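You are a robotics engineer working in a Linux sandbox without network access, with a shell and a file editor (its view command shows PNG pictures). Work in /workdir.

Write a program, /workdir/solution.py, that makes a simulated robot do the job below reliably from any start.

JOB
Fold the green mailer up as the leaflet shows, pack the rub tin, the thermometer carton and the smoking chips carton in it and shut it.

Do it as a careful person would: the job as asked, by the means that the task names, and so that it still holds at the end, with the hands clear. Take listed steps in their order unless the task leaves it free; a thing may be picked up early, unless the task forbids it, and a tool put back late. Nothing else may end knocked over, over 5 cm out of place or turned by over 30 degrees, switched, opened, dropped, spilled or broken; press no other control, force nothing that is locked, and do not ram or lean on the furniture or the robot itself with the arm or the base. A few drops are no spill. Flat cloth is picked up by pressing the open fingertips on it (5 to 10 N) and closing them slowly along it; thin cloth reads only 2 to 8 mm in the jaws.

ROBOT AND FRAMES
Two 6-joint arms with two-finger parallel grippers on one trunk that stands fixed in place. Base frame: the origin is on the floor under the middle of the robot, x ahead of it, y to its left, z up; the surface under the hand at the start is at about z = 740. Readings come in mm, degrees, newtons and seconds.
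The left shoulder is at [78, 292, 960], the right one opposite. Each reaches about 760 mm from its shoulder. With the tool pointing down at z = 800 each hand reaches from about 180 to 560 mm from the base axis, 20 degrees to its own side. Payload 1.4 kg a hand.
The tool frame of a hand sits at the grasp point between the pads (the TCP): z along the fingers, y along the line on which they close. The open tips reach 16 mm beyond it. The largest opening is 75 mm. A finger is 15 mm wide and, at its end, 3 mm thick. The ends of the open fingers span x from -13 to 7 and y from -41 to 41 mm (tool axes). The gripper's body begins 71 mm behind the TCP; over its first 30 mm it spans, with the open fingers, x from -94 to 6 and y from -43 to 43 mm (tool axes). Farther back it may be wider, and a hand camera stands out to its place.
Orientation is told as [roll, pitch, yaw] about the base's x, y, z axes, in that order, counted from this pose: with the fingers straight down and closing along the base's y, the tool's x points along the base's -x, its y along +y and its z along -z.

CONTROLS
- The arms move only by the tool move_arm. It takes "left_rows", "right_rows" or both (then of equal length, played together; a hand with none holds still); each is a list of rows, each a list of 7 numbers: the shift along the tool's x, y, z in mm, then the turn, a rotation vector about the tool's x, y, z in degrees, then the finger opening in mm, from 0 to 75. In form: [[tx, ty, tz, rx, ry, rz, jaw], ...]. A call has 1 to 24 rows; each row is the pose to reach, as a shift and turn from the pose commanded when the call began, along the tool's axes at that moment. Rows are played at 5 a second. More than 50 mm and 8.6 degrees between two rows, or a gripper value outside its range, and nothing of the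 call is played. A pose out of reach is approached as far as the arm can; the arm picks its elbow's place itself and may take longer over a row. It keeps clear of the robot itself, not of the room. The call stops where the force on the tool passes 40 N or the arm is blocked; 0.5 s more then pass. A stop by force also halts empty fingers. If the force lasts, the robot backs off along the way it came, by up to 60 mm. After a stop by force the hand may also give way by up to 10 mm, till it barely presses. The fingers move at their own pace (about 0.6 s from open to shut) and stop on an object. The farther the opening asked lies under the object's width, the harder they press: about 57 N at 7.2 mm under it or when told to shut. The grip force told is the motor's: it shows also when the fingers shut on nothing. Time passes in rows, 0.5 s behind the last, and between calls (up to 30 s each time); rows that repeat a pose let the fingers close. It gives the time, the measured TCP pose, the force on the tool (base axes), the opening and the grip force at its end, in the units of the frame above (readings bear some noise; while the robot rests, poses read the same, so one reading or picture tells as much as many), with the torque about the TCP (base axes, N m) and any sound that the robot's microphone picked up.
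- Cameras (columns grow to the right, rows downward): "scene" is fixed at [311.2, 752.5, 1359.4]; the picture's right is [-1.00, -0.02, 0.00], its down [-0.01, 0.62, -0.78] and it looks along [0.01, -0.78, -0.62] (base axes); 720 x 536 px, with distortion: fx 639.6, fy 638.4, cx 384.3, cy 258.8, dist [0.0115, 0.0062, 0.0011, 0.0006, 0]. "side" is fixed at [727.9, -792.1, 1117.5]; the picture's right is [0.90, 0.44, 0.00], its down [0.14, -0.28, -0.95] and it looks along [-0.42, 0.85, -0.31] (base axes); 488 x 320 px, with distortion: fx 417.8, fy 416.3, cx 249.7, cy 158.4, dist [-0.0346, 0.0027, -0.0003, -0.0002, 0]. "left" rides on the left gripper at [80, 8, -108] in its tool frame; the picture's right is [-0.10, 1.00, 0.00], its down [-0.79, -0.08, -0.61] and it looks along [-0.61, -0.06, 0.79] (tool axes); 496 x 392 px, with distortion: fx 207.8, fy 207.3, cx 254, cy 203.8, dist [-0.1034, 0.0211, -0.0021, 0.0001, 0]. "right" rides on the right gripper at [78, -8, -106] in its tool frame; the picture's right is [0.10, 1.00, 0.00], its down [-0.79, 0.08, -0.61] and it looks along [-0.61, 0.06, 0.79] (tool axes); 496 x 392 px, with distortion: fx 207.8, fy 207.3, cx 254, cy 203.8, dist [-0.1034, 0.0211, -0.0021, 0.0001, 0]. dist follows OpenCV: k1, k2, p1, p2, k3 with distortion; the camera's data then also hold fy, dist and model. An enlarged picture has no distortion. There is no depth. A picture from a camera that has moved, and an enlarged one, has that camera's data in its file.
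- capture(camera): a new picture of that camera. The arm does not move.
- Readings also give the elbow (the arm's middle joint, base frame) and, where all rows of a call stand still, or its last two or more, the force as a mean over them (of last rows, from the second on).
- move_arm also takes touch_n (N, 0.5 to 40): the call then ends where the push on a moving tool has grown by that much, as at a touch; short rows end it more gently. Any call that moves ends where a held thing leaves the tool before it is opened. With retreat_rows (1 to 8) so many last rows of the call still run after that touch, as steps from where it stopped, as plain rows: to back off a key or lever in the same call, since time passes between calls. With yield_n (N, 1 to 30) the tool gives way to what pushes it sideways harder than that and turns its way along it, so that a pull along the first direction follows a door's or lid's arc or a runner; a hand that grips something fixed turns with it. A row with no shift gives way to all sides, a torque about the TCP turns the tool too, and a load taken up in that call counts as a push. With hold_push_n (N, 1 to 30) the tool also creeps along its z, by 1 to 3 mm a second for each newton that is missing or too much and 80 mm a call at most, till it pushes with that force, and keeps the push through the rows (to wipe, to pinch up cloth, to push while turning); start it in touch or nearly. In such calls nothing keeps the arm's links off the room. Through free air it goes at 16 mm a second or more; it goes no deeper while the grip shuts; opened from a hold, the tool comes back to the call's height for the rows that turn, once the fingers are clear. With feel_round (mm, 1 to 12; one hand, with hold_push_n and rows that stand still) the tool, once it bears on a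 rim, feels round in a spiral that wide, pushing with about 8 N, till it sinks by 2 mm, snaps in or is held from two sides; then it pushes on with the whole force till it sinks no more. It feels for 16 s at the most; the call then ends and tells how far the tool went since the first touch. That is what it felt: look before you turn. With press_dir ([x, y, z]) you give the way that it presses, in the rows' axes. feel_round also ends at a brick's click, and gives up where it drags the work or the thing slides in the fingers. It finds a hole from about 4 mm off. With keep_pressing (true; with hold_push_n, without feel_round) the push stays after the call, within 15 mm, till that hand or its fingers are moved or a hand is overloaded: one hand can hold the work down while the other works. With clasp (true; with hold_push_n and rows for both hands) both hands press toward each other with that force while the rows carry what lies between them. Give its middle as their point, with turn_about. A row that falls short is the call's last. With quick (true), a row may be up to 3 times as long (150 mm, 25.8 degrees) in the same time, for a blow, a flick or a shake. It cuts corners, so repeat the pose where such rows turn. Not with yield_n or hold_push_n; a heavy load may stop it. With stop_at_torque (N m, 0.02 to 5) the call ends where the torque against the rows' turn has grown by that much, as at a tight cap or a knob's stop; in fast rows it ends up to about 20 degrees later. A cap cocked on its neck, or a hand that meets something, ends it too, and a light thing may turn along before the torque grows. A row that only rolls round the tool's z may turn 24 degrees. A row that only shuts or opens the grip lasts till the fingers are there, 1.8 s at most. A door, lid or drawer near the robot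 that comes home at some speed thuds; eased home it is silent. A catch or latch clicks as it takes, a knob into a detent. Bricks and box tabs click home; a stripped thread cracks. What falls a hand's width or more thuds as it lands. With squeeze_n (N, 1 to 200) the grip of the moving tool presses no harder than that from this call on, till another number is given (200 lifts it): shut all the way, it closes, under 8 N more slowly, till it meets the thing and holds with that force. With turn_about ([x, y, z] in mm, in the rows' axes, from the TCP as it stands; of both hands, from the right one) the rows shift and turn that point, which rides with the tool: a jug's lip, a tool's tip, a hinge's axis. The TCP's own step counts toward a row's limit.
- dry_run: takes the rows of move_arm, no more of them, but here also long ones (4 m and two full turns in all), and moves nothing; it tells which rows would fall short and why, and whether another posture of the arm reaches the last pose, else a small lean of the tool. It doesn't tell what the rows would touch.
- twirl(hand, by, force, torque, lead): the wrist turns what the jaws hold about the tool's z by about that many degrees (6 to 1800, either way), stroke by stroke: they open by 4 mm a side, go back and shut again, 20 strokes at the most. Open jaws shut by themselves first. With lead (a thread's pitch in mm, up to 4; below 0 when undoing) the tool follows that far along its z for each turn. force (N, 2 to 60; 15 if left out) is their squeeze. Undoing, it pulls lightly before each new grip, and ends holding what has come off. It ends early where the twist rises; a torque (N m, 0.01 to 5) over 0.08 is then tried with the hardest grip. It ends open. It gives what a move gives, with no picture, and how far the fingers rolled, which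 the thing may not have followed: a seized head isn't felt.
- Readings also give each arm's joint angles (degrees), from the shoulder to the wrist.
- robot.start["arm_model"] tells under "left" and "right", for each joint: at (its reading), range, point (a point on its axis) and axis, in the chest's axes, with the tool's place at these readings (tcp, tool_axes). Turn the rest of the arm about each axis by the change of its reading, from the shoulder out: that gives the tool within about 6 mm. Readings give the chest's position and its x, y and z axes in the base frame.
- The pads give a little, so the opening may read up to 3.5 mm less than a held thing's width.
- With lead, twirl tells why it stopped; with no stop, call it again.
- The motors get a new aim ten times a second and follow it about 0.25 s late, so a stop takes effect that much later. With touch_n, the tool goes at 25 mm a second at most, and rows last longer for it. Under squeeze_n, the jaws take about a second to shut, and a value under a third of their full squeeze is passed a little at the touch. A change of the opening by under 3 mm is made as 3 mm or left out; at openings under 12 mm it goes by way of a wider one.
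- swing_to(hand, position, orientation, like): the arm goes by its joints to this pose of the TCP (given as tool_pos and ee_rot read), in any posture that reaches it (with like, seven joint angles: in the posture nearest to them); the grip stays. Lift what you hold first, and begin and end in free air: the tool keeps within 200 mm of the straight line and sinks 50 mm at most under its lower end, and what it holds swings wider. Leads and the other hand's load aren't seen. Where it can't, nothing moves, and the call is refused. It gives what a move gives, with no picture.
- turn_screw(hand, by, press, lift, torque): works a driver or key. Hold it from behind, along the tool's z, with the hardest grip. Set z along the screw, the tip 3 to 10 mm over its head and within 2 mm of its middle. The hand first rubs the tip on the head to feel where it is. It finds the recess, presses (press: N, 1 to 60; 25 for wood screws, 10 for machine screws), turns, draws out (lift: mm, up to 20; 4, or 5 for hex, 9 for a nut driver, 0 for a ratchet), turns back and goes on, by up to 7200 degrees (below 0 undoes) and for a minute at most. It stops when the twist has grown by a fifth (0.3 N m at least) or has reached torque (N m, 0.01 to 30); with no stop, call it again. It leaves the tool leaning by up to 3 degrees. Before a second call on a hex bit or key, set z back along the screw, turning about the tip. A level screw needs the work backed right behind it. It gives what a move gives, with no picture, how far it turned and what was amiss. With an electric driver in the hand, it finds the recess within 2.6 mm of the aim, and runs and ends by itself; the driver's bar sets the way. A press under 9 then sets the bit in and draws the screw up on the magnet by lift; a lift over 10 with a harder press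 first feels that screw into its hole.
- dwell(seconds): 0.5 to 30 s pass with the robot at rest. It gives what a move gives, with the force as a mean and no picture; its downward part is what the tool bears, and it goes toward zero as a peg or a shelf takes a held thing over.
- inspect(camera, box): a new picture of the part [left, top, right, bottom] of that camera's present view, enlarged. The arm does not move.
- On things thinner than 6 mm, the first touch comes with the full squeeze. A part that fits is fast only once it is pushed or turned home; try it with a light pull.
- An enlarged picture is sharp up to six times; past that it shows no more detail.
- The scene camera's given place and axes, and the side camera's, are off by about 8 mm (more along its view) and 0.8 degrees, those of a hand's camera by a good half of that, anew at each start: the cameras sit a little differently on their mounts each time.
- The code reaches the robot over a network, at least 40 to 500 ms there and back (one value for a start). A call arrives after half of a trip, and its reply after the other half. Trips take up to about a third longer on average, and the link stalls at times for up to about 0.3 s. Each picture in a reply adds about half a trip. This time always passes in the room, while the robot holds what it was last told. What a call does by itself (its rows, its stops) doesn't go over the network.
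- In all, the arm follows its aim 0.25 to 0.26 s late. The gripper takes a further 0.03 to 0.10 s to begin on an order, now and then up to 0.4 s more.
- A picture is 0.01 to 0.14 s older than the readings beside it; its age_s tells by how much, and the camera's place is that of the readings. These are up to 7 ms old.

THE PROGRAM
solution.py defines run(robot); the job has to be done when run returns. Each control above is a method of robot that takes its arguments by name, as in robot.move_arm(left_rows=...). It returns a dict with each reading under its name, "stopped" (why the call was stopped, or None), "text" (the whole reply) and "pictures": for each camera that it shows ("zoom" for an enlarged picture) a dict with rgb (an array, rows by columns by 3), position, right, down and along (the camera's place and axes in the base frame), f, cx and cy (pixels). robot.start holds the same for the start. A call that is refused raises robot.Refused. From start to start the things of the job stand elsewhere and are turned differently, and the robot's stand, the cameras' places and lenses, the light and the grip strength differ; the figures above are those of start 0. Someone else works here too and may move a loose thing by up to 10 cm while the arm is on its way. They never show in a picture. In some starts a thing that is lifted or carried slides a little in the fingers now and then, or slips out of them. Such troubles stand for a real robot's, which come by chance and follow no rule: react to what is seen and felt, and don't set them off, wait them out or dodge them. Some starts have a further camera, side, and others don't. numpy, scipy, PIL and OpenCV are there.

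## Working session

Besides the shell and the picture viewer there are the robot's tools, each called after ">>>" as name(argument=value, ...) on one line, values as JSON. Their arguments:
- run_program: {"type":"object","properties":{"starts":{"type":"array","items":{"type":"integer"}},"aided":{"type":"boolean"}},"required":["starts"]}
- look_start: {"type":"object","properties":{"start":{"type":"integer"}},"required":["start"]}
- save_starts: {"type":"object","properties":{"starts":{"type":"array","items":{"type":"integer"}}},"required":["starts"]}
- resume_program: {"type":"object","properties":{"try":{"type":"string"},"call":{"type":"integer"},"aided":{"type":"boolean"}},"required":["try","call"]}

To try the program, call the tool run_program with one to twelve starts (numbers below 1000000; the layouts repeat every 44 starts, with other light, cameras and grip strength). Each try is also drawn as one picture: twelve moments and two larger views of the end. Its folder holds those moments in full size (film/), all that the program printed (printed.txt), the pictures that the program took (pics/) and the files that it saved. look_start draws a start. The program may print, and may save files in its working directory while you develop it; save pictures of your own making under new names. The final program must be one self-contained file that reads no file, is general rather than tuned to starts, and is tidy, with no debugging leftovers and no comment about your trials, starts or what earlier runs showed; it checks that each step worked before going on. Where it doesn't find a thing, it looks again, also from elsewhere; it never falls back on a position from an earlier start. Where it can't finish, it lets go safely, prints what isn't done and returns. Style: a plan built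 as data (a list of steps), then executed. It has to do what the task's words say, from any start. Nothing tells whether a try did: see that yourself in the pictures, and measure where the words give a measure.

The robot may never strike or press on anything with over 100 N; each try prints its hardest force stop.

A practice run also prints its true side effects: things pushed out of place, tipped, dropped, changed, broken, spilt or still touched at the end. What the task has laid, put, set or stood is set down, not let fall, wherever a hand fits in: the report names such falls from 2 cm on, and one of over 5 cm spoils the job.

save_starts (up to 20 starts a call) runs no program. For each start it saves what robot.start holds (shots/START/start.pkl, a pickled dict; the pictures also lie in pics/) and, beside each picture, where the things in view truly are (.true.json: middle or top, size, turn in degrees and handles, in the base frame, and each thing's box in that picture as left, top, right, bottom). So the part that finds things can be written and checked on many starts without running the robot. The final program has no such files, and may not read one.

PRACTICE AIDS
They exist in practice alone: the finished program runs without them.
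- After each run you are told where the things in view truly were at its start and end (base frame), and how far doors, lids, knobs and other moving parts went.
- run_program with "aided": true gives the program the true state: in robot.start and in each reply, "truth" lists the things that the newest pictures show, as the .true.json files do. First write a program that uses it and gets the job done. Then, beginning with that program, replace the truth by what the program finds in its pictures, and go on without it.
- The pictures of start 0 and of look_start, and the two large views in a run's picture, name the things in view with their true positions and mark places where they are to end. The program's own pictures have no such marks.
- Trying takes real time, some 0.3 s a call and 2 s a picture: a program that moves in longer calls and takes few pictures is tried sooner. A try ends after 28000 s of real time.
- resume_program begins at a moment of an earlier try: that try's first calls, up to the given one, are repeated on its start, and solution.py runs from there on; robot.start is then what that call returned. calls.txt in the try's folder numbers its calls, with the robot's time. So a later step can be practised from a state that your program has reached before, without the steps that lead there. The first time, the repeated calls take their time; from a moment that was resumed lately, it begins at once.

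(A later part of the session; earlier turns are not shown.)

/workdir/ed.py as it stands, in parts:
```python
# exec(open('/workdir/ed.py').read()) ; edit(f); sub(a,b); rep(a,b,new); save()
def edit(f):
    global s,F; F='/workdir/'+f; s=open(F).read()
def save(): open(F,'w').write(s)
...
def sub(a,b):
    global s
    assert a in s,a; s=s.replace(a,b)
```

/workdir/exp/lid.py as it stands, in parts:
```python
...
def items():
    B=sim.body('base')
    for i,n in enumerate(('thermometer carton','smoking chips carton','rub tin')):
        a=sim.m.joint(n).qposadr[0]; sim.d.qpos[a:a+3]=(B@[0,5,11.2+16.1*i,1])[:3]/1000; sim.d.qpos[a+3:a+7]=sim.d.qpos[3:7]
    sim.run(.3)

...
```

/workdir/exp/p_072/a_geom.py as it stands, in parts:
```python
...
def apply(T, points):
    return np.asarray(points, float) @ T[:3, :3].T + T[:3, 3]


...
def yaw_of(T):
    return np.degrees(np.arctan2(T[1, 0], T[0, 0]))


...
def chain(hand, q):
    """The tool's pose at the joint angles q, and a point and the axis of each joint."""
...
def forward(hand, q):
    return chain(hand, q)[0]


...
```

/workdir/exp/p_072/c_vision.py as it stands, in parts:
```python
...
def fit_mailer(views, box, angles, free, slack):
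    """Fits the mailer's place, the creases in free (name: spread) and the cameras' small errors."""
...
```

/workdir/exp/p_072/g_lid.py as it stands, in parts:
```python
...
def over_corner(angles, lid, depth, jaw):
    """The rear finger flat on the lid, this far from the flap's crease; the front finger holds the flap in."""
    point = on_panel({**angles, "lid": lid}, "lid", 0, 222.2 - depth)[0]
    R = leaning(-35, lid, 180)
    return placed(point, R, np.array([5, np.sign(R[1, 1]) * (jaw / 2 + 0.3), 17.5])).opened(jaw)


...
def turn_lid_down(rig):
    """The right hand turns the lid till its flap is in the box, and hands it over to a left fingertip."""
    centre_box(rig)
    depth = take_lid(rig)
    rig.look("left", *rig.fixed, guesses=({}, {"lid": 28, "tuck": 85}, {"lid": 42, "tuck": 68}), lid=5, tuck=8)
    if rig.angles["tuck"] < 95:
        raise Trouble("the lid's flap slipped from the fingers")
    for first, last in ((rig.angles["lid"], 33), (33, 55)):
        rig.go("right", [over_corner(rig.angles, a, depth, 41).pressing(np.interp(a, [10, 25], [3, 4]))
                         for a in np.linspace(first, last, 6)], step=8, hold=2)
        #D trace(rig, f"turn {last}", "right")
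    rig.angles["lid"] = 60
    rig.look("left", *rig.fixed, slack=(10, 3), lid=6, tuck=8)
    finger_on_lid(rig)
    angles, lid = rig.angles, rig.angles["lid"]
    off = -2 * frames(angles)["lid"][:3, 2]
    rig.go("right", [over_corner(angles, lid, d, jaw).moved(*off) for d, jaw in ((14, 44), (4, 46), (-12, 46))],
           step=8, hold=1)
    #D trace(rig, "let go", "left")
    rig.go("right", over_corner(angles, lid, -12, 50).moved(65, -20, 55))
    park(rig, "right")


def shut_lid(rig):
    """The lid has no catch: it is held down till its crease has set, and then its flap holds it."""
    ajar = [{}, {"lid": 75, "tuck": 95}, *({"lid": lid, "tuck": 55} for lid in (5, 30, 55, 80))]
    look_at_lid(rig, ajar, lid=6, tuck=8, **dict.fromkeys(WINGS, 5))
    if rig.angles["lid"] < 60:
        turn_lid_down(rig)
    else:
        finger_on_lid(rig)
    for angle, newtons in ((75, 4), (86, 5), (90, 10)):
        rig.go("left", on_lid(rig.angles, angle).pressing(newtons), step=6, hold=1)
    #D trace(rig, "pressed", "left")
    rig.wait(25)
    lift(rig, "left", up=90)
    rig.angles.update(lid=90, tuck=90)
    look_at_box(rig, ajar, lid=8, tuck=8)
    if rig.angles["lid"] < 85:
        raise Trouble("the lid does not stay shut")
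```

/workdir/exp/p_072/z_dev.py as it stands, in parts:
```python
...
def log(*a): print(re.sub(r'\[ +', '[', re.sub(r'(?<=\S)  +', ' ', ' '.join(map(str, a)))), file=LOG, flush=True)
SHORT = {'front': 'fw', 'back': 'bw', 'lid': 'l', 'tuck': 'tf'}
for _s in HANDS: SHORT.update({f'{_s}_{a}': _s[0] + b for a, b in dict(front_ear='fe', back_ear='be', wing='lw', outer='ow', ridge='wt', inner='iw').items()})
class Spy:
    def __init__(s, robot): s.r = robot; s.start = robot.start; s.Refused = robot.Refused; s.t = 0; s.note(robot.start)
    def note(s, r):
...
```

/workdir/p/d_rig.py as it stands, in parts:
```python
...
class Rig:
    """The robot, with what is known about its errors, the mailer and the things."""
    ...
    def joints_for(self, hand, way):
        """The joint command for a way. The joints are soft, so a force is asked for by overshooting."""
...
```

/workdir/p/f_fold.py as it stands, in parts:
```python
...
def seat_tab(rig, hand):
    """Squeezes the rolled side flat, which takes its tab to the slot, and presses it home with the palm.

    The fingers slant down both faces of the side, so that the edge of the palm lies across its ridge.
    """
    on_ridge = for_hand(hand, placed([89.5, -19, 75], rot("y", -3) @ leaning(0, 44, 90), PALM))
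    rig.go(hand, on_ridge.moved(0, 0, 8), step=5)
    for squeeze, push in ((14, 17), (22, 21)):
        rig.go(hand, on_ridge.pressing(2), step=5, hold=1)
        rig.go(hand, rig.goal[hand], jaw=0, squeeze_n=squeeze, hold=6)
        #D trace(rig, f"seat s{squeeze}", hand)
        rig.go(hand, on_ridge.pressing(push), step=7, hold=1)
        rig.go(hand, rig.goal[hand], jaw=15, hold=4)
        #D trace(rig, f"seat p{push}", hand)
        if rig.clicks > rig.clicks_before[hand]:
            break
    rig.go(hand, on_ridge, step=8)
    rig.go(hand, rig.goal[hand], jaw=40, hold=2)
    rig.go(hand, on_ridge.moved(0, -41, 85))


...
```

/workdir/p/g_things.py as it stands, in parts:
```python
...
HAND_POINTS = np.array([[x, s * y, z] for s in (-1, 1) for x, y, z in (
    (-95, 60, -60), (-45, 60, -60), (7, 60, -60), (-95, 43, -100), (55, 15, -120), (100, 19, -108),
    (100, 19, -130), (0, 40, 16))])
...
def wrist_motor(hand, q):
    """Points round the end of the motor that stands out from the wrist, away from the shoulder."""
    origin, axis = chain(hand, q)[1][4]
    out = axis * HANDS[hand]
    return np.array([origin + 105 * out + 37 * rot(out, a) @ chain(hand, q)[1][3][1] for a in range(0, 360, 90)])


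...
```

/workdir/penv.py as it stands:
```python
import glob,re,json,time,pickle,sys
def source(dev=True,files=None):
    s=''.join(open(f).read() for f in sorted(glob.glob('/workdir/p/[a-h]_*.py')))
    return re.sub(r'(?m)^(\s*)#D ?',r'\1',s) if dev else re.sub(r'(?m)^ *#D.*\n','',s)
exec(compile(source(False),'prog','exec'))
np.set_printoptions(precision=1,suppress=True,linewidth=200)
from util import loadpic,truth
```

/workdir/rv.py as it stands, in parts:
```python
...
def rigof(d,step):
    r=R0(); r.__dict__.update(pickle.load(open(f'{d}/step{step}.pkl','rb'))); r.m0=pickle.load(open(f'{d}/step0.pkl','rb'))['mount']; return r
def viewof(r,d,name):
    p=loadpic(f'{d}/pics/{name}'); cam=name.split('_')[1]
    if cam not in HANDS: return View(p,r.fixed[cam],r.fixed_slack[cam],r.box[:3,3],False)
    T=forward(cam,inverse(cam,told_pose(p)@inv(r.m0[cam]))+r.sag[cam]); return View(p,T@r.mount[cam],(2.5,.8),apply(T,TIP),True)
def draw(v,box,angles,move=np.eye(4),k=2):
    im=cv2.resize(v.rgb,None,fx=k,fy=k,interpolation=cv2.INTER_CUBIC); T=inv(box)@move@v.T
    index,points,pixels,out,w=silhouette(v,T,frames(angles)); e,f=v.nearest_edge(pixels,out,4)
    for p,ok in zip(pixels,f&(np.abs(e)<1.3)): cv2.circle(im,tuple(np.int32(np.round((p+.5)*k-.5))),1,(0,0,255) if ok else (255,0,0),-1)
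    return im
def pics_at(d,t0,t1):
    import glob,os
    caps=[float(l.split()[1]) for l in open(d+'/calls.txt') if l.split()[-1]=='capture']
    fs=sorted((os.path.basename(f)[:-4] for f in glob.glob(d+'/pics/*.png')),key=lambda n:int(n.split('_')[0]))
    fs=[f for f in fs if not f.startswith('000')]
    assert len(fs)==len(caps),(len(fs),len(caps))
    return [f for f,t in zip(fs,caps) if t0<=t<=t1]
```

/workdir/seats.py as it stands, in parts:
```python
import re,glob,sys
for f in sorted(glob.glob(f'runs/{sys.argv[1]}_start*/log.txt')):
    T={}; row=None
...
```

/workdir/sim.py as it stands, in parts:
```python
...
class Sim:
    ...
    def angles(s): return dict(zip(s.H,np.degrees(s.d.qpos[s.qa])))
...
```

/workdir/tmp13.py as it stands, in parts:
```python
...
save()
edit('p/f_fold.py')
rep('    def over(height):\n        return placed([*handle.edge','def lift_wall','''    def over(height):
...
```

```bash
cd /workdir && cat > tmp45.py <<'EOF'
from rv import *
import glob,re
for d in sorted(glob.glob('runs/07[03]_*')):
    try: r=rigof(d,26)
    except Exception: continue
    rig=Rig.__new__(Rig); rig.__dict__.update(dict(held=None),**r.__dict__)
    t=open(d+'/log.txt').read(); t=t[t.index('## 25 '):]
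    lid=float(re.findall(r'turn 55.*\n.* l=(\d+)',t)[0])
    w=over_corner(rig.angles,lid,-12,46); q=rig.joints_for('right',w); T=forward('right',q)
    P=apply(T,HAND_POINTS); k=P[:,0].argmin()
    print(d[5:],'STOP' if 'body' in t else '    ',int(rig.box[0,3]),int(rig.box[1,3]),int(yaw_of(rig.box)),lid,q.round(),'wrist',chain('right',q)[1][4][0].round(),'motor',wrist_motor('right',q).mean(0).round(),P[k].round(),HAND_POINTS[k])
EOF
python3 tmp45.py
```

```text
070_start44      425 -4 -88 70.0 [ 60.  38. 154. -87. 111. -70.] wrist [189. -74. 897.] motor [202. -51. 998.] [196.   8. 852.] [ -95   43 -100]
070_start53      434 -3 -91 64.0 [ 57.  29. 149. -69. 109. -65.] wrist [214. -61. 923.] motor [ 233.  -31. 1022.] [221.  22. 878.] [ -95   43 -100]
070_start57      429 -1 -90 69.0 [ 58.  38. 150. -80. 110. -69.] wrist [208. -64. 894.] motor [225. -36. 993.] [216.  17. 847.] [ -95   43 -100]
070_start58      425 -1 -92 66.0 [ 60.  33. 150. -72. 113. -71.] wrist [200. -56. 909.] motor [ 218.  -25. 1007.] [208.  21. 856.] [ -95   43 -100]
070_start61 STOP 429 5 -91 71.0 [ 61.  41. 148. -84. 113. -74.] wrist [199. -52. 887.] motor [213. -28. 989.] [210.  28. 839.] [ -95   43 -100]
070_start66 STOP 433 0 -92 71.0 [ 60.  42. 148. -83. 114. -74.] wrist [203. -53. 882.] motor [218. -26. 983.] [214.  25. 832.] [ -95   43 -100]
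070_start69 STOP 439 4 -90 72.0 [ 59.  43. 148. -89. 111. -76.] wrist [206. -58. 886.] motor [218. -39. 989.] [217.  24. 840.] [ -95   43 -100]
073_start15      432 -3 -89 67.0 [ 57.  33. 152. -78. 108. -66.] wrist [208. -69. 910.] motor [ 224.  -44. 1010.] [214.  15. 868.] [ -95   43 -100]
073_start21 STOP 433 0 -89 71.0 [ 59.  42. 150. -86. 111. -73.] wrist [205. -63. 886.] motor [219. -40. 987.] [215.  18. 839.] [ -95   43 -100]
073_start27 STOP 427 -3 -90 70.0 [ 59.  40. 151. -84. 112. -72.] wrist [200. -64. 890.] motor [215. -38. 991.] [209.  16. 841.] [ -95   43 -100]
073_start29      437 4 -95 69.0 [ 61.  39. 144. -74. 118. -67.] wrist [209. -35. 892.] motor [226.  -5. 992.] [226.  45. 845.] [ -95   43 -100]
073_start30      421 -4 -89 68.0 [ 60.  36. 153. -81. 110. -73.] wrist [192. -68. 901.] motor [ 208.  -41. 1001.] [198.  11. 851.] [ -95   43 -100]
073_start31      430 -4 -89 71.0 [ 59.  41. 152. -88. 110. -74.] wrist [200. -70. 887.] motor [214. -47. 988.] [208.  11. 840.] [ -95   43 -100]
073_start32      431 -4 -88 69.0 [ 57.  37. 154. -83. 107. -70.] wrist [202. -78. 899.] motor [218. -51. 999.] [206.   5. 853.] [ -95   43 -100]
073_start8      430 -4 -91 70.0 [ 60.  40. 150. -82. 114. -74.] wrist [197. -60. 887.] motor [214. -31. 987.] [209.  17. 835.] [ -95   43 -100]
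```

```bash
cd /workdir && cat > tmp46.py <<'EOF'
from rv import *
import re
for d in ('runs/073_start29','runs/073_start8','runs/073_start21','runs/073_start15','runs/073_start30'):
    r=rigof(d,26); t=open(d+'/log.txt').read()
    k='25r' if '## 25r' in t else '26'; t1=float(re.search(rf'## {k} .* t=([\d.]+)',t)[1])
    fs=pics_at(d,t1-40,t1); fs=fs[-(2+len(r.fixed)):]
    if k=='25r': r=rigof(d,'25r')
    V=[viewof(r,d,f) for f in fs]; o=[]
    for lid in (72,76,80,84,88,91.5):
        f=fit_mailer(V,r.box,{**r.angles,'lid':lid,'tuck':180-lid,'left_wing':95,'right_wing':95},{},(12,4)); o.append(f'{lid}:{f.matched}/{f.missed}')
    print(d[5:],fs,*o, {k:int(v) for k,v in r.angles.items() if 'wing' in k})
    if d.endswith('t8'): cv2.imwrite('tmp.png',np.hstack([draw(v,f.box,f.angles,m,2)[:,:,::-1] for v,m in list(zip(V,f.camera_moves))[:2]]))
EOF
python3 tmp46.py
```

```text
073_start29 ['872_left', '873_right', '874_scene', '875_side'] 72:1212/59 76:1259/47 80:1320/32 84:1429/13 88:1406/14 91.5:1365/17 {'right_wing': 98, 'left_wing': 99}
073_start8 ['849_left', '850_right', '851_scene', '852_side'] 72:1234/57 76:1276/48 80:1326/33 84:1392/26 88:1402/26 91.5:1378/26 {'right_wing': 98, 'left_wing': 104}
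073_start21 [] 72:0/0 76:0/0 80:0/0 84:0/0 88:0/0 91.5:0/0 {'right_wing': 98, 'left_wing': 101}
073_start15 [] 72:0/0 76:0/0 80:0/0 84:0/0 88:0/0 91.5:0/0 {'right_wing': 97, 'left_wing': 99}
073_start30 [] 72:0/0 76:0/0 80:0/0 84:0/0 88:0/0 91.5:0/0 {'right_wing': 99, 'left_wing': 98}
```

View /workdir/tmp.png

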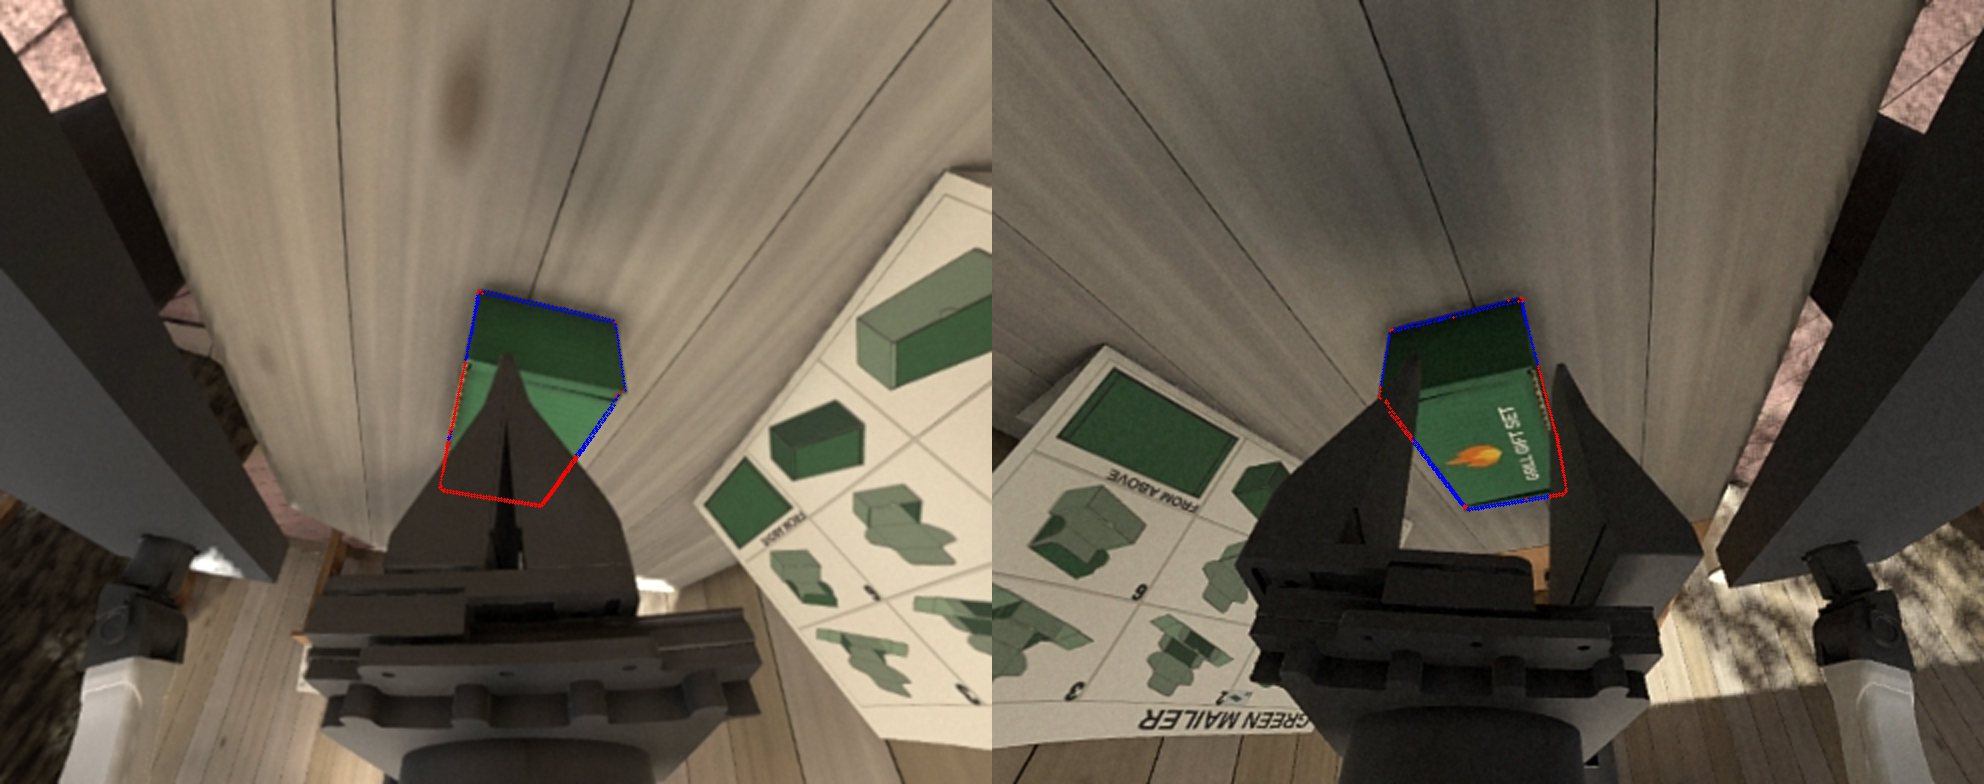

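```bash
cd /workdir && cat > e1.py <<'EOF'
exec(open('/workdir/ed.py').read())
edit('p/g_lid.py')
sub('''    if rig.angles["lid"] < 85:''','''    if rig.angles["lid"] < 83:''')
sub('''    angles, lid = rig.angles, rig.angles["lid"]
    off =''','''    angles, lid = rig.angles, min(rig.angles["lid"], 66)  # laid flatter, the wrist would meet the robot's shelf
    off =''')
save()
edit('p/f_fold.py')
sub('((14, 17), (22, 21))','((14, 18), (22, 22))')
save()
EOF
python3 e1.py; ./build.py final; awk 'length>120{print FNR": "$0}' solution.py; ./build.py dev
```

```text
2284 lines
2387 lines
```

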